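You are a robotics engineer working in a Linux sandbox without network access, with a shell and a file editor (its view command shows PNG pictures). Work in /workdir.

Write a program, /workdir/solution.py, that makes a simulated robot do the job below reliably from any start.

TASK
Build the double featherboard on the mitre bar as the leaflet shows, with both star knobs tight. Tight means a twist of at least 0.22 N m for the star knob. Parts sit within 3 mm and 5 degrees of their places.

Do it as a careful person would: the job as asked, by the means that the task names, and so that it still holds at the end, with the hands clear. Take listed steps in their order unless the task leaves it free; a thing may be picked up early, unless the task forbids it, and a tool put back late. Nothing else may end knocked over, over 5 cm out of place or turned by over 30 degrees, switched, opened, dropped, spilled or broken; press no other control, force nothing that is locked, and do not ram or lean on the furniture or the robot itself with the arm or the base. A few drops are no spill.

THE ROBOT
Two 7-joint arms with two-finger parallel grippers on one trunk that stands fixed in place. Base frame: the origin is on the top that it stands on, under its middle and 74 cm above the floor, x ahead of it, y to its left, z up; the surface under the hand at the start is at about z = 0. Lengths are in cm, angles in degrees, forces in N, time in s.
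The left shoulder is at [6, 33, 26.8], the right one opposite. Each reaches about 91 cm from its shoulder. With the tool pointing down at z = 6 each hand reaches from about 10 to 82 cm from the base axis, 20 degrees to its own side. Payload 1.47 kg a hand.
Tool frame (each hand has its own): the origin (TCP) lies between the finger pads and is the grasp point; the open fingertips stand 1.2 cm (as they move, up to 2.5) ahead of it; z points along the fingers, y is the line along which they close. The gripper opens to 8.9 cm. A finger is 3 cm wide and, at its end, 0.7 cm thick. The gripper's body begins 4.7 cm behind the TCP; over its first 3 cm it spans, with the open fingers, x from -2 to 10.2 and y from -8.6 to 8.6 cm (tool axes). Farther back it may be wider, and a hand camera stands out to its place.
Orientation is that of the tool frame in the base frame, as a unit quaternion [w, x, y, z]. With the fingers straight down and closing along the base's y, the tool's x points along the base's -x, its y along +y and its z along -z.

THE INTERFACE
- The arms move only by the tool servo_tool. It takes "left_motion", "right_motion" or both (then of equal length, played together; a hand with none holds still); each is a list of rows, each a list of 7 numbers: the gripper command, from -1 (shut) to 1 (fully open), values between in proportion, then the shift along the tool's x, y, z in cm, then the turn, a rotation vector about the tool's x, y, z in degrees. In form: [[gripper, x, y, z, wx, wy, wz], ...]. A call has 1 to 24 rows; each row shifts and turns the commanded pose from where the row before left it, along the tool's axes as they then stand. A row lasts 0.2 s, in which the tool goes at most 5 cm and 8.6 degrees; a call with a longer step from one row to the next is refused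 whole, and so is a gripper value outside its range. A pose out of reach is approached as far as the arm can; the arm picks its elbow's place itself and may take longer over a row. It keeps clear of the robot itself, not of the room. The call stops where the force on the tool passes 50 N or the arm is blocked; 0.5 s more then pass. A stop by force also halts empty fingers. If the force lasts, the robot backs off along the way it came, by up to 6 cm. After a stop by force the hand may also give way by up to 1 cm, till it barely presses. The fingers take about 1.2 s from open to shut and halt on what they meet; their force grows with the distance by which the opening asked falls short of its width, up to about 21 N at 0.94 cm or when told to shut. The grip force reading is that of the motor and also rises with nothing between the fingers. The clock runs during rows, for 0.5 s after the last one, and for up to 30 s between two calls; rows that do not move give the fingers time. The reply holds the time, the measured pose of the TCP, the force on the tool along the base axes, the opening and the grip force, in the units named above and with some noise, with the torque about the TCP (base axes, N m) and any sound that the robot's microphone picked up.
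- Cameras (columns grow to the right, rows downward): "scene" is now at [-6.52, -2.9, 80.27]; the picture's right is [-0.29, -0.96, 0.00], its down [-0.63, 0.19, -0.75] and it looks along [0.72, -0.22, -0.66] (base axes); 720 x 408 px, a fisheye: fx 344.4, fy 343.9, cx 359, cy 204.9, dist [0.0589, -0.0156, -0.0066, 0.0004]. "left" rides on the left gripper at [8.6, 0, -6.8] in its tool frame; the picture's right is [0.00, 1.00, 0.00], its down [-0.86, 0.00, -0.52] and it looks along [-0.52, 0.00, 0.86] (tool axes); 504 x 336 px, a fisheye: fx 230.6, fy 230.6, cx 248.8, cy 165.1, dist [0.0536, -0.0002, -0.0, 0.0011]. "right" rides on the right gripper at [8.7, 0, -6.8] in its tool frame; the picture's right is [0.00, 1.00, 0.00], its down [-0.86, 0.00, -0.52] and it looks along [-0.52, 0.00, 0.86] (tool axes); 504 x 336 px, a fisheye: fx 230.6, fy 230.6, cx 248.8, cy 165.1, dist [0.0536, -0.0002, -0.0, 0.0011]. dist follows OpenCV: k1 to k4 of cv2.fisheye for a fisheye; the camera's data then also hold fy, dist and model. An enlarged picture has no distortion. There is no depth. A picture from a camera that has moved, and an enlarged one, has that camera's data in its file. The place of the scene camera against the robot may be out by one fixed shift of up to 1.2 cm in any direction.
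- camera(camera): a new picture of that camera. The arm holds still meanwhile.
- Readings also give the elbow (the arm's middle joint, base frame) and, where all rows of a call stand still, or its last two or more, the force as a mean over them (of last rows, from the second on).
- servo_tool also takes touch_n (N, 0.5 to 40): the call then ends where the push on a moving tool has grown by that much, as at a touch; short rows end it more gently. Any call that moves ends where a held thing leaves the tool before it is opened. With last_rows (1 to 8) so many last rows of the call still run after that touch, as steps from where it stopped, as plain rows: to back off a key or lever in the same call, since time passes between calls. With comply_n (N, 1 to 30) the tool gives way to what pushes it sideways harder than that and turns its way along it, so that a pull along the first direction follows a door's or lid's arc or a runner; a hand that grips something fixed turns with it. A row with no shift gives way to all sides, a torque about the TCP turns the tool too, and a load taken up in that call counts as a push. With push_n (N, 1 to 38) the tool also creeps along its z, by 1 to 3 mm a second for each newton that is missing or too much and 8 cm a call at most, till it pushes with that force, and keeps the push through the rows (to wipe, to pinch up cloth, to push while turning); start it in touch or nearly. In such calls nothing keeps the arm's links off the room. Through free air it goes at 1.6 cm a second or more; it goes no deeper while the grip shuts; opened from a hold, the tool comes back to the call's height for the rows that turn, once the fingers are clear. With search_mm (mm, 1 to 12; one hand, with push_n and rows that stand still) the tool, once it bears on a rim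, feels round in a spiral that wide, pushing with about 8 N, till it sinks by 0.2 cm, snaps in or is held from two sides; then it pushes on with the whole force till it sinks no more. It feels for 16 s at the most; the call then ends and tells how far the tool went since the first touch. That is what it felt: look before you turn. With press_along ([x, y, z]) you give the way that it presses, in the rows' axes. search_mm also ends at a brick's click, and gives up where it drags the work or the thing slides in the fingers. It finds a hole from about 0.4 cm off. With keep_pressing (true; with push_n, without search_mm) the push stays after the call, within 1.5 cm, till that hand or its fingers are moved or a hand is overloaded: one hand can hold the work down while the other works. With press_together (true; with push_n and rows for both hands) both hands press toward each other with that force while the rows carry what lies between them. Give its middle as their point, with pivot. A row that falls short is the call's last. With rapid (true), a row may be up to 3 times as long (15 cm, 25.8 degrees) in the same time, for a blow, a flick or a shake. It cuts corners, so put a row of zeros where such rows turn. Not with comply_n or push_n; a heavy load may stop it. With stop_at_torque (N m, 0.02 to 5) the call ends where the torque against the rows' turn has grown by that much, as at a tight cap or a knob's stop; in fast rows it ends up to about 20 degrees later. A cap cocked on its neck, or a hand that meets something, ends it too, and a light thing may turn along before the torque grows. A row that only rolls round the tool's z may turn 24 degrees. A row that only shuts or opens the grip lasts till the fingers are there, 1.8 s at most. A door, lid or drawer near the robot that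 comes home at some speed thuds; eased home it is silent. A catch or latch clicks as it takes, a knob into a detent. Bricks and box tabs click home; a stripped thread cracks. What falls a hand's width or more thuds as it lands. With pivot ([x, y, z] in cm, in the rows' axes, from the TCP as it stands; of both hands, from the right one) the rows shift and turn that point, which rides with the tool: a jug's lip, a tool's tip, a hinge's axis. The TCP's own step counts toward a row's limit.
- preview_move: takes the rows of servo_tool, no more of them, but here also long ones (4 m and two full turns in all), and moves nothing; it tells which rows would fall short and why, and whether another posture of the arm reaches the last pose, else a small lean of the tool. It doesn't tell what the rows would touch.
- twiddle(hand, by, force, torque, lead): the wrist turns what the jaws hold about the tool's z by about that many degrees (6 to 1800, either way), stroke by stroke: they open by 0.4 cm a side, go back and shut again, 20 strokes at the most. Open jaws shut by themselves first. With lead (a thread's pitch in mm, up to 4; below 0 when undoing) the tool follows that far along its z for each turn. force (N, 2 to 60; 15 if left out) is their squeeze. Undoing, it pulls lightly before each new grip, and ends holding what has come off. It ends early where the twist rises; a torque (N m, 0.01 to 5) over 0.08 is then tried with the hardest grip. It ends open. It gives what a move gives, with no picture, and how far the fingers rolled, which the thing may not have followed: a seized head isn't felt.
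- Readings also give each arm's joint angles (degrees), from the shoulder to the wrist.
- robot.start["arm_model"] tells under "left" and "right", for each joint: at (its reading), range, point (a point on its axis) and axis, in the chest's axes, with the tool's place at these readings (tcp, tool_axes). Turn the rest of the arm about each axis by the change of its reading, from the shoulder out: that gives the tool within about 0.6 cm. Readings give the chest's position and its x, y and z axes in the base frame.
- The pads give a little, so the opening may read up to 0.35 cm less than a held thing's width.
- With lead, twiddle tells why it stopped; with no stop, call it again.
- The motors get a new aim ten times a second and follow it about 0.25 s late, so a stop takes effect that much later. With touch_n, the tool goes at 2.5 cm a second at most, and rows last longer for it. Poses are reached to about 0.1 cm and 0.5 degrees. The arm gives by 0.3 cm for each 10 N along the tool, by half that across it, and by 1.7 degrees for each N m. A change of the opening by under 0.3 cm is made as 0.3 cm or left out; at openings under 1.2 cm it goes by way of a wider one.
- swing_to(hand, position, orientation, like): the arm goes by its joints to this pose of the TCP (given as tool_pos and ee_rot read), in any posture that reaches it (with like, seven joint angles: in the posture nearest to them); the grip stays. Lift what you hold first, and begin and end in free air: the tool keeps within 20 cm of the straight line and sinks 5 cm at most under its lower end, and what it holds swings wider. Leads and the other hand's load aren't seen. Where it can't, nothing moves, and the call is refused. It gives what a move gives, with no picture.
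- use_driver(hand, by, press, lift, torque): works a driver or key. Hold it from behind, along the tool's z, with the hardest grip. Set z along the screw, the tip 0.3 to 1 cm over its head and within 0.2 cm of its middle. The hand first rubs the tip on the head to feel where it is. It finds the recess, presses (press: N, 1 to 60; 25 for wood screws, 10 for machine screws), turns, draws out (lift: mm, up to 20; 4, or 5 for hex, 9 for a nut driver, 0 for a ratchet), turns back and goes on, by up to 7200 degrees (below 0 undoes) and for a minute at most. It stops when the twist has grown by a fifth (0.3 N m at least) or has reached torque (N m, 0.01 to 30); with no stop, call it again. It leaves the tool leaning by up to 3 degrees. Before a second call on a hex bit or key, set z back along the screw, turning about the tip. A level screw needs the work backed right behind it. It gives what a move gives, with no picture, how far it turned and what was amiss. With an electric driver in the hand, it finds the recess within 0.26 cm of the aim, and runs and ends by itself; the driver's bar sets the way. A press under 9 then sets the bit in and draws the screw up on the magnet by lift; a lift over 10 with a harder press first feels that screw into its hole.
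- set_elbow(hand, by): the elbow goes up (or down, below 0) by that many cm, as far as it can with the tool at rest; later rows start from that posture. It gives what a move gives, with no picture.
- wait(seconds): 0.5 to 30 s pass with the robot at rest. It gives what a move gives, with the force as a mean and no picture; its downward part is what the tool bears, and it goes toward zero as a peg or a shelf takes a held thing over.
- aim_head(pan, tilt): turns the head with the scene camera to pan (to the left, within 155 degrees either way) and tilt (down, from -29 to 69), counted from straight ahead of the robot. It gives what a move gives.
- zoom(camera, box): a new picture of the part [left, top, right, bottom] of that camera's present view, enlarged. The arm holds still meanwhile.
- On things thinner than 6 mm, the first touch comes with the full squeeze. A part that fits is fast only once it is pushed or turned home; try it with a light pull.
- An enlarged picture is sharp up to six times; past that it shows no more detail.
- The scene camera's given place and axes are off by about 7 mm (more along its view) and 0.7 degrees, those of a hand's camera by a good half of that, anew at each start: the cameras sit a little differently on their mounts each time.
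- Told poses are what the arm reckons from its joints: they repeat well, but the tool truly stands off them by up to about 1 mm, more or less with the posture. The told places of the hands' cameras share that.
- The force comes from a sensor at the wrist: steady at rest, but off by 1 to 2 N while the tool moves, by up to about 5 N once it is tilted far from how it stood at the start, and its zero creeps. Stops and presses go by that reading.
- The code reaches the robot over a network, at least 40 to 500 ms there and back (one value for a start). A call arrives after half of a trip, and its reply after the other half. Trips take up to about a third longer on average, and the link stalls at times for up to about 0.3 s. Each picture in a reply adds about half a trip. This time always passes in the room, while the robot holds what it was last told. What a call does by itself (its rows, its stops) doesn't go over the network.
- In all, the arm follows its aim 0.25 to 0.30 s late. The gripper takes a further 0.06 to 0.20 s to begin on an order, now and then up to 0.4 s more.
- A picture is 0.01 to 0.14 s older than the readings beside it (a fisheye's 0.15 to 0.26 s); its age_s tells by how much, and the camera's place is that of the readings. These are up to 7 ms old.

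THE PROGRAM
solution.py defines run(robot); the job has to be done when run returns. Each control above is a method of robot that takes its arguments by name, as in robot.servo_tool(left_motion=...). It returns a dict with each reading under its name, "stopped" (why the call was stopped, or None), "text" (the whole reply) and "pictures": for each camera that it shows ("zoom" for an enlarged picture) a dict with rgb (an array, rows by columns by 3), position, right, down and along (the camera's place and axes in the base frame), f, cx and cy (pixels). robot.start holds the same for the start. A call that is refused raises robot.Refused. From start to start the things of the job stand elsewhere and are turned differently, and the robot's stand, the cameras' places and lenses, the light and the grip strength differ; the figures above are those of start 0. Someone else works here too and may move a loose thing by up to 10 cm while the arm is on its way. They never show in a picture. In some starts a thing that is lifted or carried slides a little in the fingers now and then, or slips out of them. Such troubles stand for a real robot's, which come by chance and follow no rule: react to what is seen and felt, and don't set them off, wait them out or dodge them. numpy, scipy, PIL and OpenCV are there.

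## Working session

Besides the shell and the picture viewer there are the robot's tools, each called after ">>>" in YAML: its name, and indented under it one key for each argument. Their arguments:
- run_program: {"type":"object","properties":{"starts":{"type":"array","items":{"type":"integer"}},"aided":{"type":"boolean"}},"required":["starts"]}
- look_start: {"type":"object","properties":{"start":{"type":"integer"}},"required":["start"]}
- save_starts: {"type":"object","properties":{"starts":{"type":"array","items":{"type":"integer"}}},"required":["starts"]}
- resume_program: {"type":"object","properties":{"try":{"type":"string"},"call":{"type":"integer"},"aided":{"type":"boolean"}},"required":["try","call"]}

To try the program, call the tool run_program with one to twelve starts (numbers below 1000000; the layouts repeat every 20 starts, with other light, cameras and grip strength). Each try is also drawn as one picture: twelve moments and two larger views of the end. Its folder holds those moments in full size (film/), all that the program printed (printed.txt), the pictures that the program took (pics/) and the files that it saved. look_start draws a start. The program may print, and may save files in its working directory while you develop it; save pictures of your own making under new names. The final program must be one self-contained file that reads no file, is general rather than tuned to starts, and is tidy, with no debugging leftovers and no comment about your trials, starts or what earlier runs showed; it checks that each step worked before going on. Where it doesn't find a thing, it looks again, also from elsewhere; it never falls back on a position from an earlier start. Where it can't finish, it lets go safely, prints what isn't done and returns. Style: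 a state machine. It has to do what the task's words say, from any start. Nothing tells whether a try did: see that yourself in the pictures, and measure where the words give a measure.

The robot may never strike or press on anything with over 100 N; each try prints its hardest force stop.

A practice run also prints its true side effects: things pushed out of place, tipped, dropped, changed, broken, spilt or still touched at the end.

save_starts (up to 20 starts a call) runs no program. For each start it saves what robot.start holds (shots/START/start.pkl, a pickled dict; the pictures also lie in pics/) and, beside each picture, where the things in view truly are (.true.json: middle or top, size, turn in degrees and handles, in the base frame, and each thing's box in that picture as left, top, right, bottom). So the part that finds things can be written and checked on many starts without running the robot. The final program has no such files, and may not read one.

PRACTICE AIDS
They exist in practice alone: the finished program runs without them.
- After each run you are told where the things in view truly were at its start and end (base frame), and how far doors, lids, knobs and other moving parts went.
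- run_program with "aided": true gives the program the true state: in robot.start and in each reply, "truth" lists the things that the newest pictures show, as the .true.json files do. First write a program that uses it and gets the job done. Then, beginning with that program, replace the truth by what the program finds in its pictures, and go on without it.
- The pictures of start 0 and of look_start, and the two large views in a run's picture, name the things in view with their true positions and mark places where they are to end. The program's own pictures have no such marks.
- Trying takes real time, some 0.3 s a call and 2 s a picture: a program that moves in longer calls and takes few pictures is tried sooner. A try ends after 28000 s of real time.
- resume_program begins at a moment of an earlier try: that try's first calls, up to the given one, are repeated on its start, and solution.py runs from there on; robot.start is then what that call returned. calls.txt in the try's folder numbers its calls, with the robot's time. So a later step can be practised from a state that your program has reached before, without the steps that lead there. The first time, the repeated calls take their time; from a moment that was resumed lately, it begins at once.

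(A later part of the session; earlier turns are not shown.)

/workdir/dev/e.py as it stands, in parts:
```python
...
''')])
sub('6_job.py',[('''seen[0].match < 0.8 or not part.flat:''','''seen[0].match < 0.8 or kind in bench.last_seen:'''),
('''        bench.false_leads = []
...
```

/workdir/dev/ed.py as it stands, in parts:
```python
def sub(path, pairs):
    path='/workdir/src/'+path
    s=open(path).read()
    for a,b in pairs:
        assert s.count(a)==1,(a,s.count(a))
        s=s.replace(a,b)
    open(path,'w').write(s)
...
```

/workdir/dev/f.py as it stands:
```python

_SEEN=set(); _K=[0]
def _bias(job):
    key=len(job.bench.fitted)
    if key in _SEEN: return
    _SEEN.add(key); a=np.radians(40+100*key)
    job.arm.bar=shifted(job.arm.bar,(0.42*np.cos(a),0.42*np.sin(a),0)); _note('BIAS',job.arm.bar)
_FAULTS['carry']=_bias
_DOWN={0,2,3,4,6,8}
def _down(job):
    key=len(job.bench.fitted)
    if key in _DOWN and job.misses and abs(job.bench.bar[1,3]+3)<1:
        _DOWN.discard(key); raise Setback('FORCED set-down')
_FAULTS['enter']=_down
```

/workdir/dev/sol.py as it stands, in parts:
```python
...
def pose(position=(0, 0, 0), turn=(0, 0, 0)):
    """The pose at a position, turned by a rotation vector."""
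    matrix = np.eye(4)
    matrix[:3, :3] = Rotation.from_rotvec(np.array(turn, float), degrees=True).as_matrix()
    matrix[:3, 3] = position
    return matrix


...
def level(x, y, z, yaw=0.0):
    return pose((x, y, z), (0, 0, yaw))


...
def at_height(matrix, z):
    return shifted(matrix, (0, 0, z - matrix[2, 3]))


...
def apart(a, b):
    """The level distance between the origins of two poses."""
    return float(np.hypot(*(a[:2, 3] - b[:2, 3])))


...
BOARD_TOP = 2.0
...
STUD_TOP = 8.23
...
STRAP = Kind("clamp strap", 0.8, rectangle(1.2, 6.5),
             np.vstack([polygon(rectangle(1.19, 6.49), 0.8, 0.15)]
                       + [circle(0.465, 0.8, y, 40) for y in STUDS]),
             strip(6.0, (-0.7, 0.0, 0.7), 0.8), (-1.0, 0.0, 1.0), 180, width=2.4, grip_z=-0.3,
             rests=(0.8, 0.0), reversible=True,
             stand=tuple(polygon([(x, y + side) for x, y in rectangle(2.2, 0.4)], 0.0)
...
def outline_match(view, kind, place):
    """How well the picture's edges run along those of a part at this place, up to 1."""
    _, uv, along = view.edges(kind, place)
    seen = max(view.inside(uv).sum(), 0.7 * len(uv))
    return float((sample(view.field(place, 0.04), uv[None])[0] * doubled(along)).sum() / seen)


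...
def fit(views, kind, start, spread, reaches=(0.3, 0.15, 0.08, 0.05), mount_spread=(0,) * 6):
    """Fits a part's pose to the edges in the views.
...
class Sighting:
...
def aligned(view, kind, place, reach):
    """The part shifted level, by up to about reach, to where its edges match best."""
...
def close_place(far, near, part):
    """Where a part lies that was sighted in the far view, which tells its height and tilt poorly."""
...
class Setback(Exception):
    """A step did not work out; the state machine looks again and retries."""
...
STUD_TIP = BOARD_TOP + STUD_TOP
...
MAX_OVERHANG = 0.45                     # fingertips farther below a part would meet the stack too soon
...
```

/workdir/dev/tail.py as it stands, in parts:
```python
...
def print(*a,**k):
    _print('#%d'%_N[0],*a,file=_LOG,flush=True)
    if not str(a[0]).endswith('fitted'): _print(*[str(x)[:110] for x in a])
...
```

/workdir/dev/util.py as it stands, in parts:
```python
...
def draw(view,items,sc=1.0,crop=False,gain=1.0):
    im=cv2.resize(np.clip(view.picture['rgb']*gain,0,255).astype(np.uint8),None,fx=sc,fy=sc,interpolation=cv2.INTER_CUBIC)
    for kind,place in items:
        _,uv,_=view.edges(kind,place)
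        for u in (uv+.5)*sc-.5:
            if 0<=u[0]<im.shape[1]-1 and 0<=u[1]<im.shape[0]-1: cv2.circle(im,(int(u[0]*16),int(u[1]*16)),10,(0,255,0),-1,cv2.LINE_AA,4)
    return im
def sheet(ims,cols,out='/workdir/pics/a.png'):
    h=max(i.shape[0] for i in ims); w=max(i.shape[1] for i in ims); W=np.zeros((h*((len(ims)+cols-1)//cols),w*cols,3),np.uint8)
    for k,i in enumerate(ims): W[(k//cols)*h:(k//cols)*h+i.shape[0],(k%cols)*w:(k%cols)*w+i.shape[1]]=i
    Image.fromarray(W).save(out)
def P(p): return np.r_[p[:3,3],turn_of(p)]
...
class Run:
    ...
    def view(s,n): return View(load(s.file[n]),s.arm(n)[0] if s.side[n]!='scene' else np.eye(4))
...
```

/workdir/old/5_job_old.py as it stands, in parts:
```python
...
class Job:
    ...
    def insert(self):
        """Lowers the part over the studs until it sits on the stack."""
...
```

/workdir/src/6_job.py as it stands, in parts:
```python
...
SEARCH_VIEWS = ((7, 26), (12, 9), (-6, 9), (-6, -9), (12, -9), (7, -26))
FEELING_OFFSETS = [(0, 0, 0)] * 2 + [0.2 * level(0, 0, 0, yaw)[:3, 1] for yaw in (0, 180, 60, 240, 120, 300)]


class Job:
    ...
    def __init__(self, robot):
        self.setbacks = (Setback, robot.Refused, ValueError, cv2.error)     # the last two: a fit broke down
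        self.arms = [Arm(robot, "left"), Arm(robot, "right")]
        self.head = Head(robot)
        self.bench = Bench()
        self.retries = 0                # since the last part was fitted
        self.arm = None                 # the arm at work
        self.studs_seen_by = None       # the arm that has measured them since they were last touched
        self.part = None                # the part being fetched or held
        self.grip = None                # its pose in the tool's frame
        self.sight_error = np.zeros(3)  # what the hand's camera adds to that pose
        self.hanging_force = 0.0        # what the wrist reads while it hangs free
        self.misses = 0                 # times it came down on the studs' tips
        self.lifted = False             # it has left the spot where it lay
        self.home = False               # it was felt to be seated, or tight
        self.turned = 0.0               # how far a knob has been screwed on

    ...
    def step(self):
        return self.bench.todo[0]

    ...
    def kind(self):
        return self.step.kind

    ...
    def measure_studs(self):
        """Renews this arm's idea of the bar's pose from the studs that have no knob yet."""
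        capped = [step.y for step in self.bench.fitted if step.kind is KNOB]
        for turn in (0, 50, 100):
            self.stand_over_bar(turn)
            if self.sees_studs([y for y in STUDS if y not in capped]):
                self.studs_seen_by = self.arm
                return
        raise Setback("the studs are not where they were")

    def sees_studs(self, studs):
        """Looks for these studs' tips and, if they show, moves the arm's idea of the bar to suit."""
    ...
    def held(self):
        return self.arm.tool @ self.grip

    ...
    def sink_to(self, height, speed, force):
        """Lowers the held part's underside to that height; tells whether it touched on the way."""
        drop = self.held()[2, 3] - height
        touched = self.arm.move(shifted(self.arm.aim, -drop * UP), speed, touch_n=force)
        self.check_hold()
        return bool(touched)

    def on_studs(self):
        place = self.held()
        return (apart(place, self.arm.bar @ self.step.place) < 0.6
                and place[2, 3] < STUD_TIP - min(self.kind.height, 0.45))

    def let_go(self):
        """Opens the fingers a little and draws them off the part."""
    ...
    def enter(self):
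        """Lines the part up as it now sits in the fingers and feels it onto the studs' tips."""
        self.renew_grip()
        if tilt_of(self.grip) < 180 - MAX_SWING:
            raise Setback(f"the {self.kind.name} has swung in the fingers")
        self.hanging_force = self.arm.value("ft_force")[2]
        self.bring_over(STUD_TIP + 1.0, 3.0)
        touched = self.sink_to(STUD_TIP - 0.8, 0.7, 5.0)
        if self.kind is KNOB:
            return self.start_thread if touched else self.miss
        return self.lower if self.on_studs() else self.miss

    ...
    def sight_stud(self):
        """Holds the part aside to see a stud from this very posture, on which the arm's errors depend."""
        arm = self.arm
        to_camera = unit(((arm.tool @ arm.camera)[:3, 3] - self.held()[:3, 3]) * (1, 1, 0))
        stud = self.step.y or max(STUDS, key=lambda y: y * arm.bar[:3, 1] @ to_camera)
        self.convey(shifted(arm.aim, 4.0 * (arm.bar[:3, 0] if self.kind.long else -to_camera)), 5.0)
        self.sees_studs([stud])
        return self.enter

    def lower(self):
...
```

```bash
cd /workdir; cat src/1_geometry.py src/2_shapes.py; cat dev/build.sh; cat dev/util.py
```

```text
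"""Builds the double featherboard on the mitre bar, in the order of the leaflet.

Parts are found by matching their outlines in the pictures and measured by fitting
their edges. A state machine fetches each part, lowers it over the studs, screws the
knobs tight and checks every step by sight and by feel. Lengths are in cm, angles in
degrees, forces in N; a pose is a 4 x 4 matrix in the base frame unless said otherwise.
"""
from contextlib import suppress
from dataclasses import dataclass, replace
from functools import cached_property
from itertools import product

import cv2
import numpy as np
from scipy.optimize import least_squares
from scipy.spatial.transform import Rotation

UP = np.array([0.0, 0.0, 1.0])


# ---------------------------------------------------------------- poses

def pose(position=(0, 0, 0), turn=(0, 0, 0)):
    """The pose at a position, turned by a rotation vector."""
    matrix = np.eye(4)
    matrix[:3, :3] = Rotation.from_rotvec(np.array(turn, float), degrees=True).as_matrix()
    matrix[:3, 3] = position
    return matrix


def frame(axes, position):
    """The pose whose axes are the columns of a nearly orthonormal matrix."""
    matrix = pose(position)
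    matrix[:3, :3] = Rotation.from_matrix(axes).as_matrix()
    return matrix


def level(x, y, z, yaw=0.0):
    return pose((x, y, z), (0, 0, yaw))


def pointing_down(position, yaw):
    """A tool pose with the fingers down; at yaw 0 they close along the base's y."""
    return level(*position, yaw) @ pose(turn=(0, 180, 0))


def leaning(angle):
    """Leans a tool about the line along which it closes; above zero its camera rises."""
    return pose(turn=(0, angle, 0))


def inverse(matrix):
    return np.linalg.inv(matrix)


def apply(matrix, points):
    return np.asarray(points, float) @ matrix[:3, :3].T + matrix[:3, 3]


def shifted(matrix, shift):
    return pose(shift) @ matrix


def at_height(matrix, z):
    return shifted(matrix, (0, 0, z - matrix[2, 3]))


def nudged(matrix, step):
    """The pose shifted by step[:3] and turned about its own origin by step[3:]."""
    result = pose(turn=step[3:]) @ matrix
    result[:3, 3] = matrix[:3, 3] + step[:3]
    return result


def turned_about(point, turn):
    return pose(point, turn) @ pose(np.negative(point))


def turn_of(matrix):
    return Rotation.from_matrix(matrix[:3, :3]).as_rotvec(degrees=True)


def angle_between(a, b):
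    return float(np.linalg.norm(turn_of(inverse(a) @ b)))


def yaw_of(matrix):
    return np.degrees(np.arctan2(-matrix[0, 1], matrix[1, 1]))


def tilt_of(matrix):
    return np.degrees(np.arccos(np.clip(matrix[2, 2], -1, 1)))


def wrapped(angle, period=360.0):
    return (angle + period / 2) % period - period / 2


def unit(vectors):
    return vectors / np.maximum(np.linalg.norm(vectors, axis=-1, keepdims=True), 1e-9)


def apart(a, b):
    """The level distance between the origins of two poses."""
    return float(np.hypot(*(a[:2, 3] - b[:2, 3])))


# ---------------------------------------------------------------- the kit
# A part's origin is the middle of its underside, between its holes; y runs along the
# bar and x toward the combs' teeth.

BOARD_TOP = 2.0
BAR_THICKNESS = 0.93
STUD_TOP = 8.23
STUD_RADIUS = 0.4
STUDS = (-4.5, 4.5)


def segment(a, b, gap=0.2):
    """Points along a straight edge, each followed by the edge's direction."""
    a, b = np.array(a, float), np.array(b, float)
    count = max(1, round(np.linalg.norm(b - a) / gap))
    share = (np.arange(count)[:, None] + 0.5) / count
    return np.hstack([a + share * (b - a), np.tile(unit(b - a), (count, 1))])


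def polygon(corners, z, gap=0.2):
    return np.vstack([segment((*a, z), (*b, z), gap)
                      for a, b in zip(corners, corners[1:] + corners[:1])])


def rectangle(half_x, half_y):
    return [(-half_x, -half_y), (half_x, -half_y), (half_x, half_y), (-half_x, half_y)]


def circle(radius, z, y=0.0, count=32):
    angle = np.arange(count) * 2 * np.pi / count
    cos, sin, zero = np.cos(angle), np.sin(angle), np.zeros(count)
    return np.column_stack([radius * cos, y + radius * sin, zero + z, -sin, cos, zero])


def star_radius(angle):
    return 1.7 + 0.29 * np.cos(6 * angle)


def star(inset, z, count=96):
    """The rim of a knob's star; one of its lobes points along y."""
    angle = np.arange(count) * 2 * np.pi / count
    radius = star_radius(angle)
    points = np.column_stack([radius * np.sin(angle), radius * np.cos(angle), np.full(count, z)])
    along = unit(np.roll(points, -1, 0) - np.roll(points, 1, 0))
    return np.hstack([points - inset * np.cross(UP, along), along])


def cylinder_edges(y, radius, low, high, eye, foot=False):
    """The two flanks of an upright cylinder as seen from eye, and the near half of its foot."""
    offset = eye[:2] - (0.0, y)
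    toward = np.arctan2(offset[1], offset[0])
    spread = np.arccos(min(1.0, radius / max(np.linalg.norm(offset), 1e-9)))
    edges = []
    for angle in (toward - spread, toward + spread):
        base = (radius * np.cos(angle), y + radius * np.sin(angle))
        edges.append(segment((*base, low), (*base, high), 0.12))
    if foot:
        rim = circle(radius, low, y, 48)
        edges.append(rim[(rim[:, :2] - (0.0, y)) @ unit(offset) > radius * np.cos(spread)])
    return np.vstack(edges)


@dataclass(eq=False)
class Kind:
    """What one kind of part looks like and how it is held."""
    name: str
    height: float
    outline: list                # corners of the footprint
    top: np.ndarray              # edges that show from any side above
    face: np.ndarray             # points on the top face
    tint: tuple                  # weights on log red, green, blue: high on the part, low round it
    period: float                # turn after which it looks the same; 0 for a round part
    cylinders: tuple = ()        # y, radius, low, high and whether the foot shows
    width: float = 0.0           # between the fingers
    grip_x: float = 0.0          # middle of the grip
    grip_z: float = 0.0          # fingertips over the underside
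    rests: tuple = (0.0,)        # heights over the board at which it is laid out
    stand: tuple = ()            # outlines of what it is laid out on
    tilts: tuple = (0,)          # tilts in which it may come to rest after a fall
    reversible: bool = False     # fits either way up

    def edges(self, eye):
        top = self.top
        if eye[2] < self.height and not self.long:
            top = top[(top[:, :2] @ eye[:2] > 0) & (np.hypot(top[:, 0], top[:, 1]) > 1)]
        return np.vstack([top] + [cylinder_edges(*c[:4], eye, *c[4:]) for c in self.cylinders])

    @cached_property
    def radius(self):
        return float(np.linalg.norm(self.outline, axis=1).max())

    @property
    def long(self):
        return self.radius > 3

    @cached_property
    def hull(self):
        return np.vstack([polygon(self.outline, z, 0.4)[:, :3] for z in (0.0, self.height)])

    @cached_property
    def solid(self):
        """Points on the hull and all over the top."""
        steps = np.arange(-self.radius, self.radius, 0.5)
        top = [(x, y, self.height) for x, y in product(steps, steps) if self.covers(x, y)]
        return np.vstack([self.hull, top])

    @cached_property
    def middle(self):
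        return np.array([self.grip_x, 0.0, self.height / 2])

    @cached_property
    def surround(self):
        """Points a little outside of the footprint, at the height of the top face."""
        rim = polygon(self.outline, self.face[0, 2], 0.5)
        return rim[:, :3] + 0.9 * np.cross(rim[:, 3:], UP)

    def covers(self, x, y):
        return cv2.pointPolygonTest(np.float32(self.outline), (x, y), False) > 0

    def resembles(self, other):
        return abs(self.radius - other.radius) < 0.3

    def lowest(self, place):
        return float(apply(place, self.hull)[:, 2].min())


class Knob(Kind):
    """Its edges are rounded, so only its silhouette is crisp."""
    HUB_RADIUS, HUB_HEIGHT, FILLET = 1.0, 1.4, 0.3

    def outside(self, points):
        """About how far the points lie outside of the knob; below zero inside."""
        x, y, z = np.moveaxis(points, -1, 0)
        radius, angle = np.hypot(x, y), np.arctan2(x, y)
        side = (radius - star_radius(angle)) / np.hypot(1, np.sin(6 * angle))
        side = np.maximum(side + self.FILLET, 0)
        top = np.maximum(z - self.height + self.FILLET, 0)
        return np.minimum(np.maximum(np.hypot(side, top) - self.FILLET, self.HUB_HEIGHT - z),
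                          np.maximum(radius - self.HUB_RADIUS, np.maximum(-z, z - 2.0)))

    @cached_property
    def rims(self):
        fillet = [star(self.FILLET * (1 - np.cos(angle)), self.height - self.FILLET * (1 - np.sin(angle)))
                  for angle in np.radians((10, 35, 60, 85))]
        return np.vstack(fillet + [star(0, self.HUB_HEIGHT), circle(self.HUB_RADIUS, 0, count=48)])

    @cached_property
    def hull(self):
        return self.rims[::2, :3]

    def edges(self, eye):
        rim = star(0, 0, 384)
        facing = np.cross(rim[:, 3:], rim[:, :3] - eye)[:, 2] > 0
        flanks = [segment((x, y, self.HUB_HEIGHT), (x, y, self.height - self.FILLET), 0.15)
                  for x, y in rim[facing != np.roll(facing, 1), :2]]
        edges = np.vstack([self.rims, cylinder_edges(0, self.HUB_RADIUS, 0, self.HUB_HEIGHT, eye), *flanks])
        steps = 4.0 * np.linspace(-1, 1, 60) * np.abs(np.linspace(-1, 1, 60))
        rays = edges[:, None, :3] + steps[:, None] * unit(edges[:, :3] - eye)[:, None]
        return edges[self.outside(rays).min(1) > -0.01]


def disc(radius):
    return [tuple(point) for point in circle(radius, 0.0, count=12)[:, :2]]


def strip(half_y, xs, z):
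    return np.array([(x, y, z) for x in xs for y in np.linspace(-half_y, half_y, 24)
                     if abs(abs(y) - STUDS[1]) > 0.7])


def comb(name, tint):
    corners = [(-1.6, 8.0), (-1.6, -8.0)]
    for start in np.linspace(-8.0, 7.58, 21):
        corners += [(1.4, start), (4.0, start - 1.6), (4.0, start - 1.18), (1.4, start + 0.42)]
    teeth = polygon(corners, 1.6, 0.6)
    body = polygon([(1.4, 8.0), (-1.6, 8.0), (-1.6, -8.0), (1.4, -8.0)], 1.6, 0.12)
    top = [teeth[teeth[:, 0] > 1.39], body[body[:, 0] < 1.39]]
    top += [circle(0.465, 1.6, y, 48) for y in STUDS]
    outline = [(-1.6, -8.0), (1.4, -8.0), (4.0, -9.6), (4.0, 6.4), (1.4, 8.0), (-1.6, 8.0)]
    return Kind(name, 1.6, outline, np.vstack(top), strip(7.5, (-1.0, 0.0, 0.9), 1.6), tint, 360,
                width=5.6, grip_x=1.2, grip_z=0.15)


BAR = Kind("mitre bar", STUD_TOP, rectangle(1.5, 10.5),
           np.vstack([polygon(rectangle(1.47, 10.47), BAR_THICKNESS - 0.04, 0.25)]
                     + [circle(0.3, STUD_TOP, y) for y in STUDS]),
           strip(10.0, (-1.0, 1.0), BAR_THICKNESS), (-2.5, 0.0, 2.5), 180,
           cylinders=tuple((y, STUD_RADIUS, 1.4, STUD_TOP - 0.2) for y in STUDS))
WALNUT = comb("walnut comb", (-0.3, -1.0, -0.3))
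MAPLE = comb("maple comb", (0.0, 1.0, 1.5))
STRAP = Kind("clamp strap", 0.8, rectangle(1.2, 6.5),
             np.vstack([polygon(rectangle(1.19, 6.49), 0.8, 0.15)]
                       + [circle(0.465, 0.8, y, 40) for y in STUDS]),
             strip(6.0, (-0.7, 0.0, 0.7), 0.8), (-1.0, 0.0, 1.0), 180, width=2.4, grip_z=-0.3,
             rests=(0.8, 0.0), reversible=True,
             stand=tuple(polygon([(x, y + side) for x, y in rectangle(2.2, 0.4)], 0.0)
                         for side in (-2.6, 2.6)))
SPACER = Kind("spacer", 2.2, disc(1.3),
              np.vstack([circle(1.25, 2.2, count=64), circle(0.455, 2.2, count=40)]),
              circle(0.85, 2.2)[:, :3], (0.0, -0.8, -0.6), 0, ((0.0, 1.3, 0.05, 2.1, True),),
              width=2.6, grip_z=0.3, stand=(circle(0.35, 1.5),), tilts=(0, 90), reversible=True)
WASHER = Kind("thick washer", 0.3, disc(1.2),
              np.vstack([circle(1.15, 0.3, count=64), circle(0.445, 0.3, count=40)]),
              circle(0.8, 0.3)[:, :3], (-2.6, 0.4, 3.4), 0, ((0.0, 1.2, 0.03, 0.25, True),),
              width=2.4, grip_z=-0.4, rests=(1.2, 0.0), stand=(circle(0.7, 0.0),), tilts=(0, 25),
              reversible=True)
KNOB = Knob("star knob", 2.78, disc(2.0), star(0.03, 2.62),
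            np.vstack([circle(r, 2.78, count=16)[:, :3] for r in (0.5, 1.1)]), (2.0, -2.0, 0.0), 60,
            width=3.53, grip_z=0.7, tilts=(0, 61.5, 90, 180))


def stud_tips(covered, studs):
    """What shows of the studs over a stack of that height."""
    low = min(covered + 0.15, STUD_TOP - 0.5)
    return replace(BAR, top=np.vstack([circle(0.3, STUD_TOP, y, 48) for y in studs]),
                   cylinders=tuple((y, STUD_RADIUS - 0.01, low, STUD_TOP - 0.2) for y in studs))


@dataclass
class Step:
    """One part of the leaflet: seat is its underside over the bar's, y its place along the bar."""
    kind: Kind
    seat: float
    y: float

    @property
    def place(self):
        return pose((0, self.y, self.seat))


def leaflet_steps():
    steps, seat = [], BAR_THICKNESS
    for kind, places in ((WALNUT, (0.0,)), (SPACER, STUDS), (MAPLE, (0.0,)), (STRAP, (0.0,)),
                         (WASHER, STUDS), (KNOB, STUDS)):
        steps += [Step(kind, seat, y) for y in places]
        seat += kind.height
    return steps


# What a part may come to lie on: the table, the kit board and the long parts of the stack.
FLOORS = (0.0, BOARD_TOP, *(BOARD_TOP + s.seat + s.kind.height for s in leaflet_steps() if s.kind.long))


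#!/bin/bash
# build.sh            -> clean solution.py
# build.sh dev [run/job_N.pkl|-] [faults.py] -> with logging tail, resume state and faults
cd /workdir; cat src/[0-9]_*.py > solution.py; cp solution.py dev/sol.py
[ -n "$1" ] && cat dev/tail.py >> solution.py
if [ -n "$2" ] && [ "$2" != "-" ]; then python3 -c "
import sys,zlib,base64,re
print('_RESUME=(%s,%r)'%(re.search(r'job_(\d+)',sys.argv[1]).group(1),base64.b64encode(zlib.compress(open(sys.argv[1],'rb').read())).decode()))" "$2" >> solution.py; fi
[ -n "$3" ] && cat "$3" >> solution.py
python3 -m py_compile solution.py && python3 -m pyflakes dev/sol.py 2>/dev/null; true
import json,glob,sys,numpy as np,cv2
from PIL import Image
sys.path.insert(0,'/workdir/dev')
from sol import *
np.set_printoptions(precision=3,suppress=True,linewidth=160)
def load(f):
    f=f[:-4] if f.endswith('.png') else f
    d=json.load(open(f+'.json')); d['rgb']=np.array(Image.open(f+'.png').convert('RGB')); return d
def draw(view,items,sc=1.0,crop=False,gain=1.0):
    im=cv2.resize(np.clip(view.picture['rgb']*gain,0,255).astype(np.uint8),None,fx=sc,fy=sc,interpolation=cv2.INTER_CUBIC)
    for kind,place in items:
        _,uv,_=view.edges(kind,place)
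        for u in (uv+.5)*sc-.5:
            if 0<=u[0]<im.shape[1]-1 and 0<=u[1]<im.shape[0]-1: cv2.circle(im,(int(u[0]*16),int(u[1]*16)),10,(0,255,0),-1,cv2.LINE_AA,4)
    return im
def sheet(ims,cols,out='/workdir/pics/a.png'):
    h=max(i.shape[0] for i in ims); w=max(i.shape[1] for i in ims); W=np.zeros((h*((len(ims)+cols-1)//cols),w*cols,3),np.uint8)
    for k,i in enumerate(ims): W[(k//cols)*h:(k//cols)*h+i.shape[0],(k%cols)*w:(k%cols)*w+i.shape[1]]=i
    Image.fromarray(W).save(out)
def P(p): return np.r_[p[:3,3],turn_of(p)]
import pickle,re
class Run:
    def __init__(s,name):
        s.R=glob.glob('/workdir/runs/'+name+'*')[0]+'/'
        calls=[int(l.split()[0]) for l in open(s.R+'trace.txt') if re.match(r'\d+ zoom',l)]
        files=sorted(glob.glob(s.R+'pics/*_zoom.png'),key=lambda f:int(f.split('/')[-1].split('_')[0]))
        s.file=dict(zip(calls,files[-len(calls):])); s.S=pickle.load(open(s.R+'state.pkl','rb'))
        s.side={int(l.split()[0]):re.search(r"'camera': '(\w+)'",l).group(1) for l in open(s.R+'trace.txt') if re.match(r'\d+ zoom',l)}
    def arm(s,n):
        side=s.side[n]; c=[a[side] for m,_,a,_ in s.S if a[side][2] is not None and m<=n] or [a[side] for m,_,a,_ in s.S if a[side][2] is not None]
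        return c[-1]
    def view(s,n): return View(load(s.file[n]),s.arm(n)[0] if s.side[n]!='scene' else np.eye(4))
    def tool(s,n): return s.view(n).told@inverse(s.arm(n)[1])
    def notes(s,key): return [(n,th) for n,th,_,_ in s.S if th[0]==key]
```

```bash
cd /workdir/dev; cat tail.py | head -120; cat t_ref.py; cat > t_338.py <<'E'
from util import *
R=Run('040_start6317')
far,near=R.view(333),R.view(338)
print(P(far.pose),P(near.pose))
g=level(37.0,-16.56,1.86,0.6)
for z in (1.2,1.6,2.0,2.2,2.4,2.8):
    for v in (far,near):
        eye=v.pose[:3,3]
        s=aligned(v,STRAP,level(37,-16.5,z,0.6),1.2)
        p=fit([v],STRAP,s.place,(0.3,0.3,0,0,0,2))[0]
        print(z,P(p),round(outline_match(v,STRAP,p),2),end=' | ')
    print()
for v in (far,near):
    s=aligned(v,STRAP,level(37,-16.5,2,0.6),1.2)
    p=fit([v],STRAP,s.place,(0.3,0.3,0.3,1,1,2))[0]; print('free',P(p),outline_match(v,STRAP,p))
s=close_place(far,near,Sighting(STRAP,g,0.9)); print(P(s.place),s.match)
sheet([draw(far,[(STRAP,s.place)],1.3),draw(near,[(STRAP,s.place)],1.3)],2)
E
python3 t_338.py
```

```text
# ======== DEV ONLY
import pickle as _pk, io as _io, zlib as _z, base64 as _b64, time as _time
def _fmt(x):
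    if isinstance(x,np.ndarray) and x.shape==(4,4):
        r=turn_of(x) if x[2,2]>-0.3 else turn_of(pose(turn=(0,180,0))@x)
        return '<%.2f %.2f %.2f|%.1f %.1f %.1f>'%(*x[:3,3],*r)
    if isinstance(x,Sighting): return '%s%s m%.2f t%.2f'%(x.kind.name[:6],_fmt(x.place),x.match,x.tint)
    if isinstance(x,(float,np.floating)): return '%.2f'%x
    if isinstance(x,(list,tuple,np.ndarray)): return '['+' '.join(_fmt(v) for v in x)+']'
    return str(x).replace('\n',' | ')
_LOG=open('log.txt','w'); _STATE=[]; _N=[0]; _J=[None]; _print=print
def _note(*things):
    j=_J[0]
    _print('  #%d'%_N[0],*[_fmt(t) for t in things],file=_LOG,flush=True)
    _STATE.append((_N[0],[(t.kind.name,t.place,t.match) if isinstance(t,Sighting) else _fmt(t) if isinstance(t,list) else t for t in things],{a.side:(a.mount,a.camera,a.bar) for a in j.arms},j.arm and j.arm.side))
    _pk.dump(_STATE,open('state.pkl','wb'))
Job.note=lambda self,*t:_note(*t)
def print(*a,**k):
    _print('#%d'%_N[0],*a,file=_LOG,flush=True)
    if not str(a[0]).endswith('fitted'): _print(*[str(x)[:110] for x in a])
_KINDS=[BAR,WALNUT,MAPLE,STRAP,SPACER,WASHER,KNOB]
def _enc(o):
    if isinstance(o,Kind): return ('@k',_KINDS.index(o))
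    if isinstance(o,_Spy): return ('@r',)
    if isinstance(o,np.ndarray): return ('@z',o.shape) if o.size>20000 else ('@a',o.tolist())
    if isinstance(o,(np.floating,np.integer)): return o.item()
    if isinstance(o,dict): return ('@d',[(_enc(k),_enc(v)) for k,v in o.items() if k not in('truth','image','smooth','field','setbacks')])
    if isinstance(o,(list,tuple)): return [_enc(v) for v in o]
    if isinstance(o,Arm) and _enc.seen.get(id(o)): return ('@arm',o.side)
    if type(o).__name__ in ('Job','Arm','Head','Bench','View','Step','Sighting','Grasp'):
        _enc.seen[id(o)]=1; return ('@o',type(o).__name__,_enc(o.__dict__))
    return o
def _dec(o,robot,arms):
    if isinstance(o,list): return [_dec(v,robot,arms) for v in o]
    if not isinstance(o,tuple): return o
    if o[0]=='@k': return _KINDS[o[1]]
    if o[0]=='@r': return robot
    if o[0]=='@z': return np.zeros(o[1],np.uint8)
    if o[0]=='@a': return np.array(o[1])
    if o[0]=='@d': return {_dec(k,robot,arms):_dec(v,robot,arms) for k,v in o[1]}
    if o[0]=='@arm': return arms[o[1]]
    x=object.__new__(globals()[o[1]]); x.__dict__.update(_dec(o[2],robot,arms))
    if o[1]=='Arm': arms[x.side]=x
    return x
def _wrap(owner,name,after):
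    f=getattr(owner,name) if owner else globals()[name]
    def g(*a,**k):
        r=f(*a,**k); after(r,*a,**k); return r
    g.__name__=name
    if owner: setattr(owner,name,g)
    else: globals()[name]=g
_wrap(Bench,'loose_in',lambda r,*a,**k:_note('loose',k or '',r))
_wrap(Bench,'grasp_for',lambda r,*a:_note('grasp_for',r.tool,r.opening) if tilt_of(r.tool)<178 else None)
_wrap(Bench,'rest_for',lambda r,*a:_note('rest_for',r))
_wrap(None,'resting_place',lambda r,v,kind,g:_note('resting',r,[outline_match(x,kind,r) for x in v]))
_wrap(None,'fitted_place',lambda r,v,kind,p,sl:_note('verify',inverse(p)@r.place,r.match,'absent:',[_fp(v,s.kind,_J[0].arm.bar@s.place).match for s in _J[0].bench.todo[1:2]]))
_fp=lambda v,k,p,f=fitted_place.__closure__:[c.cell_contents for c in f if getattr(c.cell_contents,'__name__','')=='fitted_place'][0](v,k,p,0)
_wrap(None,'held_place',lambda r,v,kind,*a:_note('held',_J[0].grip,shifted(r.place,-_J[0].sight_error),r.match,kind.name[:6],'ref' if a[-1]>0.05 else ''))
_wrap(Job,'sees_studs',lambda r,j,st:_note('studs',j.arm.bar,r,st,_M[0]))
_M=[0]
_wrap(None,'best_fit',lambda r,*a:_M.__setitem__(0,r.match))
_wrap(Job,'sink_to',lambda r,j,*a:_note('sunk',j.held()[2,3],'seat',BOARD_TOP+j.step.seat,r,j.arm.value('ft_force')))
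_wrap(Job,'calibrate',lambda r,j:_note('calibrated',j.arm.bar,j.arm.mount))
_wrap(Job,'tighten',lambda r,j:_note('tight',j.turned))
def _state(name):
    f=getattr(Job,name)
    def g(self):
        if name=='choose':
            _enc.seen={}; _pk.dump(_enc(self),open('job_%d.pkl'%_N[0],'wb'))
        _print('#%d'%_N[0],'>',name,self.bench.todo and self.kind.name if name=='choose' else '',file=_LOG,flush=True)
        hook=_FAULTS.get(name)
        return (hook and hook(self)) or f(self)
    g.__name__=name; setattr(Job,name,g)
for _n in 'find_bar survey choose search approach grasp carry enter miss sight_stud lower start_thread tighten verify set_down recover finish give_up'.split(): _state(_n)
class _Spy:
    def __init__(s,r): s._r=r; s.start=r.start; s.Refused=r.Refused; s.elbow=0; s.f=open('trace.txt','w')
    def __getattr__(s,n):
        def f(**k):
            r=getattr(s._r,n)(**k); _N[0]+=1
            if 'left_elbow' in r:
                h=k.get('hand') or ('left' if 'left_motion' in k else 'right')
                s.elbow=max(s.elbow,r['left_elbow'][1]) if _N[0]>8 else 0
                _print(_N[0],n,h,r['t'],r[h+'_tool_pos'],'F',r[h+'_ft_force'],'T',r[h+'_wrist_torque'],'w',r[h+'_gripper_width'],'e',r[h+'_elbow'][1],'j4',r[h+'_joint angles'][3],'j7',r[h+'_joint angles'][6],'g',r[h+'_finger_force'],(r['stopped'] or '')[:160],[l[:200] for l in r['text'].split('\n') if not l.startswith(('t:','left_','right_','chest','head pan','stopped')) and 'joints allow' not in l] or '',file=s.f,flush=True)
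            else: _print(_N[0],n,k,file=s.f,flush=True)
            if 'truth' in r and n=='zoom': _print('   truth',[(t['name'],t['centre'],t['yaw'],t['tilt']) for t in r['truth'] if 'board' not in t['name']],file=s.f,flush=True)
            return r
        return f
_FAULTS={}; _RESUME=None
def run(robot):
    s=_Spy(robot)
    if _RESUME:
        _N[0]=_RESUME[0]; j=_dec(_pk.loads(_z.decompress(_b64.b64decode(_RESUME[1]))),s,{}); Job.find_bar=Job.choose
        for a in j.arms: a.__dict__.setdefault('bumps',0)
        j.setbacks=(Setback,s.Refused)
        j.bench.__dict__.update({k:v for k,v in Bench().__dict__.items() if k not in j.bench.__dict__})
    else: j=Job(s)
    _J[0]=j; j.run(); print('max left elbow y',s.elbow)
import re,glob,numpy as np,collections
np.set_printoptions(precision=2,suppress=True,linewidth=170)
D=collections.defaultdict(list)
for f in sorted(glob.glob('/workdir/runs/0[234][0-9]_*/log.txt')):
    run=f.split('/')[-2]
    if run[:3] not in ('039','040','041','042'): continue
    L=open(f).read().split('\n'); row=[]; rest=None
    for i,l in enumerate(L):
        m=re.search(r'resting .*\[([\d.-]+) ([\d.-]+)\]',l)
        if m and (rest is None or float(m.group(2))>rest[1]): rest=(float(m.group(1)),float(m.group(2)))
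        m=re.search(r'held <(\S+) (\S+) (\S+)\|.*> <(\S+) (\S+) (\S+)\|.*> (\S+) (\w+).* ref',l)
        if m:
            v=np.array([float(x) for x in m.groups()[:6]]); e=v[3:]-v[:3]
            miss=0
            for k in L[i+1:]:
                if '> miss' in k: miss+=1
                if '> verify' in k or '> recover' in k: break
            D[m.group(8)].append([e[0],e[2],miss])
            row.append('%s%+.2f%+.2f n%.1f%s'%(m.group(8)[:2],e[0],e[2],rest[1] if rest else 0,' M%d'%miss if miss else '')); rest=None
    print(run[:3],run[9:],' | '.join(row))
for k,v in D.items():
    v=np.array(v); print(k,len(v),v[:,:2].mean(0),v[:,:2].std(0),'missed',(v[:,2]>0).sum())
[ 37.001  -7.538  26.717 148.857   2.288  -0.456] [ 37.083  -7.871  14.648 148.615   1.388  -0.14 ]
1.2 [ 36.952 -16.618   1.2     0.      0.      0.471] 0.97 | 1.2 [ 36.933 -16.722   1.2     0.      0.      0.527] 0.8 | 
1.6 [ 36.968 -16.507   1.6     0.      0.      0.543] 0.97 | 1.6 [ 36.917 -16.36    1.6     0.      0.      0.752] 0.96 | 
2.0 [ 36.987 -16.276   2.      0.      0.      0.504] 0.89 | 2.0 [ 36.881 -15.915   2.      0.      0.      0.769] 0.77 | 
2.2 [ 36.999 -16.297   2.2     0.      0.      0.484] 0.86 | 2.2 [ 36.863 -15.838   2.2     0.      0.      0.753] 0.59 | 
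2.4 [ 37.007 -16.069   2.4     0.      0.      0.503] 0.81 | 2.4 [ 36.848 -15.812   2.4     0.      0.      0.759] 0.5 | 
2.8 [ 37.03  -16.065   2.8     0.      0.      0.491] 0.7 | 2.8 [ 37.047 -15.085   2.8     0.      0.      0.715] 0.62 | 
free [ 36.964 -16.378   1.615  -0.715   0.124   0.576] 0.9133692145477984
free [ 36.912 -16.135   1.611  -0.706   0.278   0.775] 0.8505561024567871
[ 36.948 -16.591   1.348   0.374   0.502   0.455] 0.8220318009747989
```

```bash
cd /workdir/dev; cat ed.py; cat > e1.py <<'E'
from ed import *
sub('6_job.py',[
("""FEELING_OFFSETS = [(0, 0, 0)] * 2 + [0.2 * level(0, 0, 0, yaw)[:3, 1] for yaw in (0, 180, 60, 240, 120, 300)]
""","""FEELING_OFFSETS = [(0, 0, 0)] * 2 + [radius * level(0, 0, 0, yaw + side)[:3, 1]
                                     for radius, gap in ((0.2, 60), (0.42, 30))
                                     for yaw in range(0, 180, gap) for side in (0, 180)]
"""),
("""        self.misses = 0                 # times it came down on the studs' tips
""","""        self.misses = 0                 # times it came down on the studs' tips
        self.felt_tips = STUD_TIP       # their height, by this arm's readings
"""),
("""    def on_studs(self):
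        place = self.held()
        return (apart(place, self.arm.bar @ self.step.place) < 0.6
                and place[2, 3] < STUD_TIP - min(self.kind.height, 0.45))
""","""    def on_studs(self):
        \"\"\"Whether the held part is clearly below the studs' tips, as far as the stack leaves room.\"\"\"
        place = self.held()
        depth = np.clip((STUD_TOP - self.step.seat - MAX_OVERHANG) / 2, 0.3, 0.8)
        return apart(place, self.arm.bar @ self.step.place) < 0.9 and place[2, 3] < STUD_TIP - depth
"""),
("""                self.studs_seen_by = self.arm
                return
        raise Setback("the studs are not where they were")
""","""                self.studs_seen_by = self.arm
                return
        print("the studs' tips do not show; a part may lie on them")
"""),
("""        touched = self.sink_to(STUD_TIP - 0.8, 0.7, 5.0)
""","""        touched = self.sink_to(STUD_TIP - 1.2, 0.7, 5.0)
        self.felt_tips = self.held()[2, 3] if touched else STUD_TIP
"""),
("""        self.sees_studs([stud])
        return self.enter
""","""        arm.bar = at_height(arm.bar, self.felt_tips - STUD_TOP)
        self.sees_studs([stud])
        arm.bar = at_height(arm.bar, BOARD_TOP)
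        return self.enter
"""),
])
E
grep -h -B1 "> miss" ../runs/0[234]*/log.txt | grep sunk | awk '{print $3, $5}' | sort -k2 | awk '{a[$2]=a[$2]" "$1} END{for(k in a) print k":"a[k]}'
```

```text
def sub(path, pairs):
    path='/workdir/src/'+path
    s=open(path).read()
    for a,b in pairs:
        assert s.count(a)==1,(a,s.count(a))
        s=s.replace(a,b)
    open(path,'w').write(s)
def between(path,a,b,new):
    path='/workdir/src/'+path
    s=open(path).read(); assert s.count(a)==1,a; i=s.index(a); j=s.index(b,i); open(path,'w').write(s[:i]+new+s[j:])
9.13: 10.04 10.05 10.06 10.06 10.06 10.07 10.07 10.08 10.08 10.08 10.09 10.11 10.14 10.15 10.15 10.17 10.17 10.17 10.17 10.18 10.18 10.19 10.20 10.21 10.21 10.23 10.23 10.23 10.23 10.24 9.79 9.79 9.81 9.81 9.82 9.86
8.33: 10.12 10.13 10.14 10.15 10.15 10.16 10.16 10.17 10.21 10.24 10.25 9.83 9.85
4.53: 10.07 10.18 10.19 10.19 10.20 10.21 10.21 10.23 10.23
2.93: 10.01 10.07 10.12 10.12 10.12 10.13 10.15 10.21 10.22 10.24 10.25 9.98
6.73: 10.00 10.04 10.05 10.05 10.19 10.20 10.20 9.93 9.97
```

```bash
cd /workdir/dev; python3 - <<'E'
s=open('e1.py').read()
s=s.replace('''        print("the studs' tips do not show; a part may lie on them")\n''','''        if self.kind not in self.bench.last_seen:    # else the part that fell may lie on their tips\n            raise Setback("the studs are not where they were")\n''')
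open('e1.py','w').write(s)
E
python3 e1.py && cd .. && dev/build.sh dev - dev/f.py && python3 -c "
import sys; sys.path.insert(0,'dev')
import sol, numpy as np; print(np.round(sol.FEELING_OFFSETS,2)[:,:2].tolist())"; grep -n "def measure_studs" -A12 src/6_job.py
```

```text
[[0.0, 0.0], [0.0, 0.0], [0.0, 0.2], [-0.0, -0.2], [-0.17, 0.1], [0.17, -0.1], [-0.17, -0.1], [0.17, 0.1], [0.0, 0.42], [-0.0, -0.42], [-0.21, 0.36], [0.21, -0.36], [-0.36, 0.21], [0.36, -0.21], [-0.42, 0.0], [0.42, -0.0], [-0.36, -0.21], [0.36, 0.21], [-0.21, -0.36], [0.21, 0.36]]
81:    def measure_studs(self):
82-        """Renews this arm's idea of the bar's pose from the studs that have no knob yet."""
83-        capped = [step.y for step in self.bench.fitted if step.kind is KNOB]
84-        for turn in (0, 50, 100):
85-            self.stand_over_bar(turn)
86-            if self.sees_studs([y for y in STUDS if y not in capped]):
87-                self.studs_seen_by = self.arm
88-                return
89-        if self.kind not in self.bench.last_seen:    # else the part that fell may lie on their tips
90-            raise Setback("the studs are not where they were")
91-
92-    def sees_studs(self, studs):
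93-        """Looks for these studs' tips and, if they show, moves the arm's idea of the bar to suit."""
```

>>> run_program:
  starts: [6317,5203,109]
  aided: true

```text
start 6317: the program ran to its end; ended at 1316 s after 643 calls; force stops 0; side effects: none; picture: runs/041_start6317/film.png
truly, at the start (base frame, cm): walnut comb middle [41.7, 21.3, 2.8], turned -86.0 degrees; maple comb middle [41.7, -27.8, 2.8], turned -93.0 degrees; clamp strap middle [40.5, -3.0, 3.2], turned -90.0 degrees; spacer middle [31.5, 17.0, 3.1], turned -90.0 degrees; thick washer middle [25.0, 17.0, 3.3], turned -90.0 degrees; spacer middle [31.5, 23.0, 3.1], turned -90.0 degrees; thick washer middle [25.0, 23.0, 3.3], turned -90.0 degrees; star knob middle [29.5, -23.0, 3.4], turned -90.0 degrees; star knob middle [29.5, -30.5, 3.4], turned -90.0 degrees; mitre bar middle [28.5, -3.0, 6.1], turned -90.0 degrees; featherboard kit board middle [34.5, -3.0, 1.8], turned -90.0 degrees; featherboard leaflet middle [64.1, -9.7, 13.3], turned -90.0 degrees
truly, at the end (base frame, cm): walnut comb middle [29.7, -3.9, 3.7], turned -89.0 degrees; maple comb middle [29.7, -3.9, 7.5], turned -89.0 degrees; clamp strap middle [28.4, -3.1, 8.7], turned -89.0 degrees; spacer middle [28.5, -7.6, 5.6], turned -89.0 degrees; thick washer middle [28.6, -7.6, 9.2], turned -90.0 degrees; spacer middle [28.5, 1.4, 5.6], turned -30.0 degrees; thick washer middle [28.4, 1.4, 9.2], turned 157.0 degrees; star knob middle [28.4, 1.4, 10.8], turned 108.0 degrees; star knob middle [28.6, -7.6, 10.8], turned -69.0 degrees; mitre bar middle [28.5, -3.1, 6.1], turned -89.0 degrees; featherboard kit board middle [34.5, -3.0, 1.8], turned -90.0 degrees; featherboard leaflet middle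 [64.1, -9.7, 13.3], turned -90.0 degrees
FORCED set-down
FORCED set-down
FORCED set-down
the clamp strap slipped in the fingers or out of them
FORCED set-down
the fingers did not get hold of the thick washer
the thick washer has moved
FORCED set-down
the featherboard is built
max left elbow y 33.4

start 5203: the program ran to its end; ended at 1002 s after 472 calls; force stops 0; side effects: none; picture: runs/041_start5203/film.png
truly, at the start (base frame, cm): walnut comb middle [41.8, 31.3, 2.8], turned -86.0 degrees; maple comb middle [41.7, -17.9, 2.8], turned -93.0 degrees; clamp strap middle [40.5, 7.0, 3.2], turned -90.0 degrees; spacer middle [31.5, 27.0, 3.1], turned -90.0 degrees; thick washer middle [25.0, 27.0, 3.3], turned -90.0 degrees; spacer middle [31.5, 33.0, 3.1], turned -90.0 degrees; thick washer middle [25.0, 33.0, 3.3], turned -90.0 degrees; star knob middle [29.5, -13.0, 3.4], turned -90.0 degrees; star knob middle [29.5, -20.5, 3.4], turned -90.0 degrees; featherboard leaflet middle [62.8, 8.5, 13.3], turned -90.0 degrees; featherboard kit board middle [34.5, 7.0, 1.8], turned -90.0 degrees; mitre bar middle [28.5, 7.0, 6.1], turned -90.0 degrees
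truly, at the end (base frame, cm): walnut comb middle [29.6, 6.2, 3.7], turned -89.0 degrees; maple comb middle [29.6, 6.2, 7.5], turned -89.0 degrees; clamp strap middle [28.4, 7.0, 8.7], turned -89.0 degrees; spacer middle [28.5, 2.6, 5.6], turned -90.0 degrees; thick washer middle [28.6, 2.4, 9.2], turned -110.0 degrees; spacer middle [28.4, 11.6, 5.6], turned -90.0 degrees; thick washer middle [28.4, 11.5, 9.2], turned -69.0 degrees; star knob middle [28.4, 11.5, 10.8], turned 105.0 degrees; star knob middle [28.6, 2.5, 10.8], turned 103.0 degrees; mitre bar middle [28.5, 7.0, 6.1], turned -89.0 degrees; featherboard kit board middle [34.5, 7.0, 1.8], turned -90.0 degrees; featherboard leaflet middle [62.8, 8.5, 13.3], turned -90.0 degrees
the featherboard is built
max left elbow y 33.3

start 109: the program ran to its end; ended at 1252 s after 643 calls; force stops 0; side effects: none; picture: runs/041_start109/film.png
truly, at the start (base frame, cm): walnut comb middle [41.7, 21.3, 2.8], turned -86.0 degrees; maple comb middle [41.7, -27.8, 2.8], turned -93.0 degrees; clamp strap middle [40.5, -3.0, 3.2], turned -90.0 degrees; spacer middle [31.5, 17.0, 3.1], turned -90.0 degrees; thick washer middle [25.0, 17.0, 3.3], turned -90.0 degrees; spacer middle [31.5, 23.0, 3.1], turned -90.0 degrees; thick washer middle [25.0, 23.0, 3.3], turned -90.0 degrees; star knob middle [29.5, -23.0, 3.4], turned -90.0 degrees; star knob middle [29.5, -30.5, 3.4], turned -90.0 degrees; featherboard leaflet middle [63.6, -2.5, 13.3], turned -89.0 degrees; featherboard kit board middle [34.5, -3.0, 1.8], turned -90.0 degrees; mitre bar middle [28.5, -3.0, 6.1], turned -90.0 degrees
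truly, at the end (base frame, cm): walnut comb middle [29.7, -3.8, 3.7], turned -89.0 degrees; maple comb middle [29.6, -3.9, 7.5], turned -89.0 degrees; clamp strap middle [28.5, -3.1, 8.7], turned -89.0 degrees; spacer middle [28.5, -7.5, 5.6], turned -89.0 degrees; thick washer middle [28.6, -7.6, 9.2], turned -81.0 degrees; spacer middle [28.4, 1.4, 5.6], turned -15.0 degrees; thick washer middle [28.4, 1.4, 9.2], turned -89.0 degrees; star knob middle [28.4, 1.4, 10.8], turned 108.0 degrees; star knob middle [28.6, -7.6, 10.8], turned 105.0 degrees; mitre bar middle [28.5, -3.1, 6.1], turned -89.0 degrees; featherboard kit board middle [34.5, -3.0, 1.8], turned -90.0 degrees; featherboard leaflet middle [63.6, -2.5, 13.3], turned -89.0 degrees
FORCED set-down
the walnut comb does not lie as it seemed
the walnut comb has moved
FORCED set-down
FORCED set-down
FORCED set-down
FORCED set-down
FORCED set-down
the featherboard is built
max left elbow y 33.11
```

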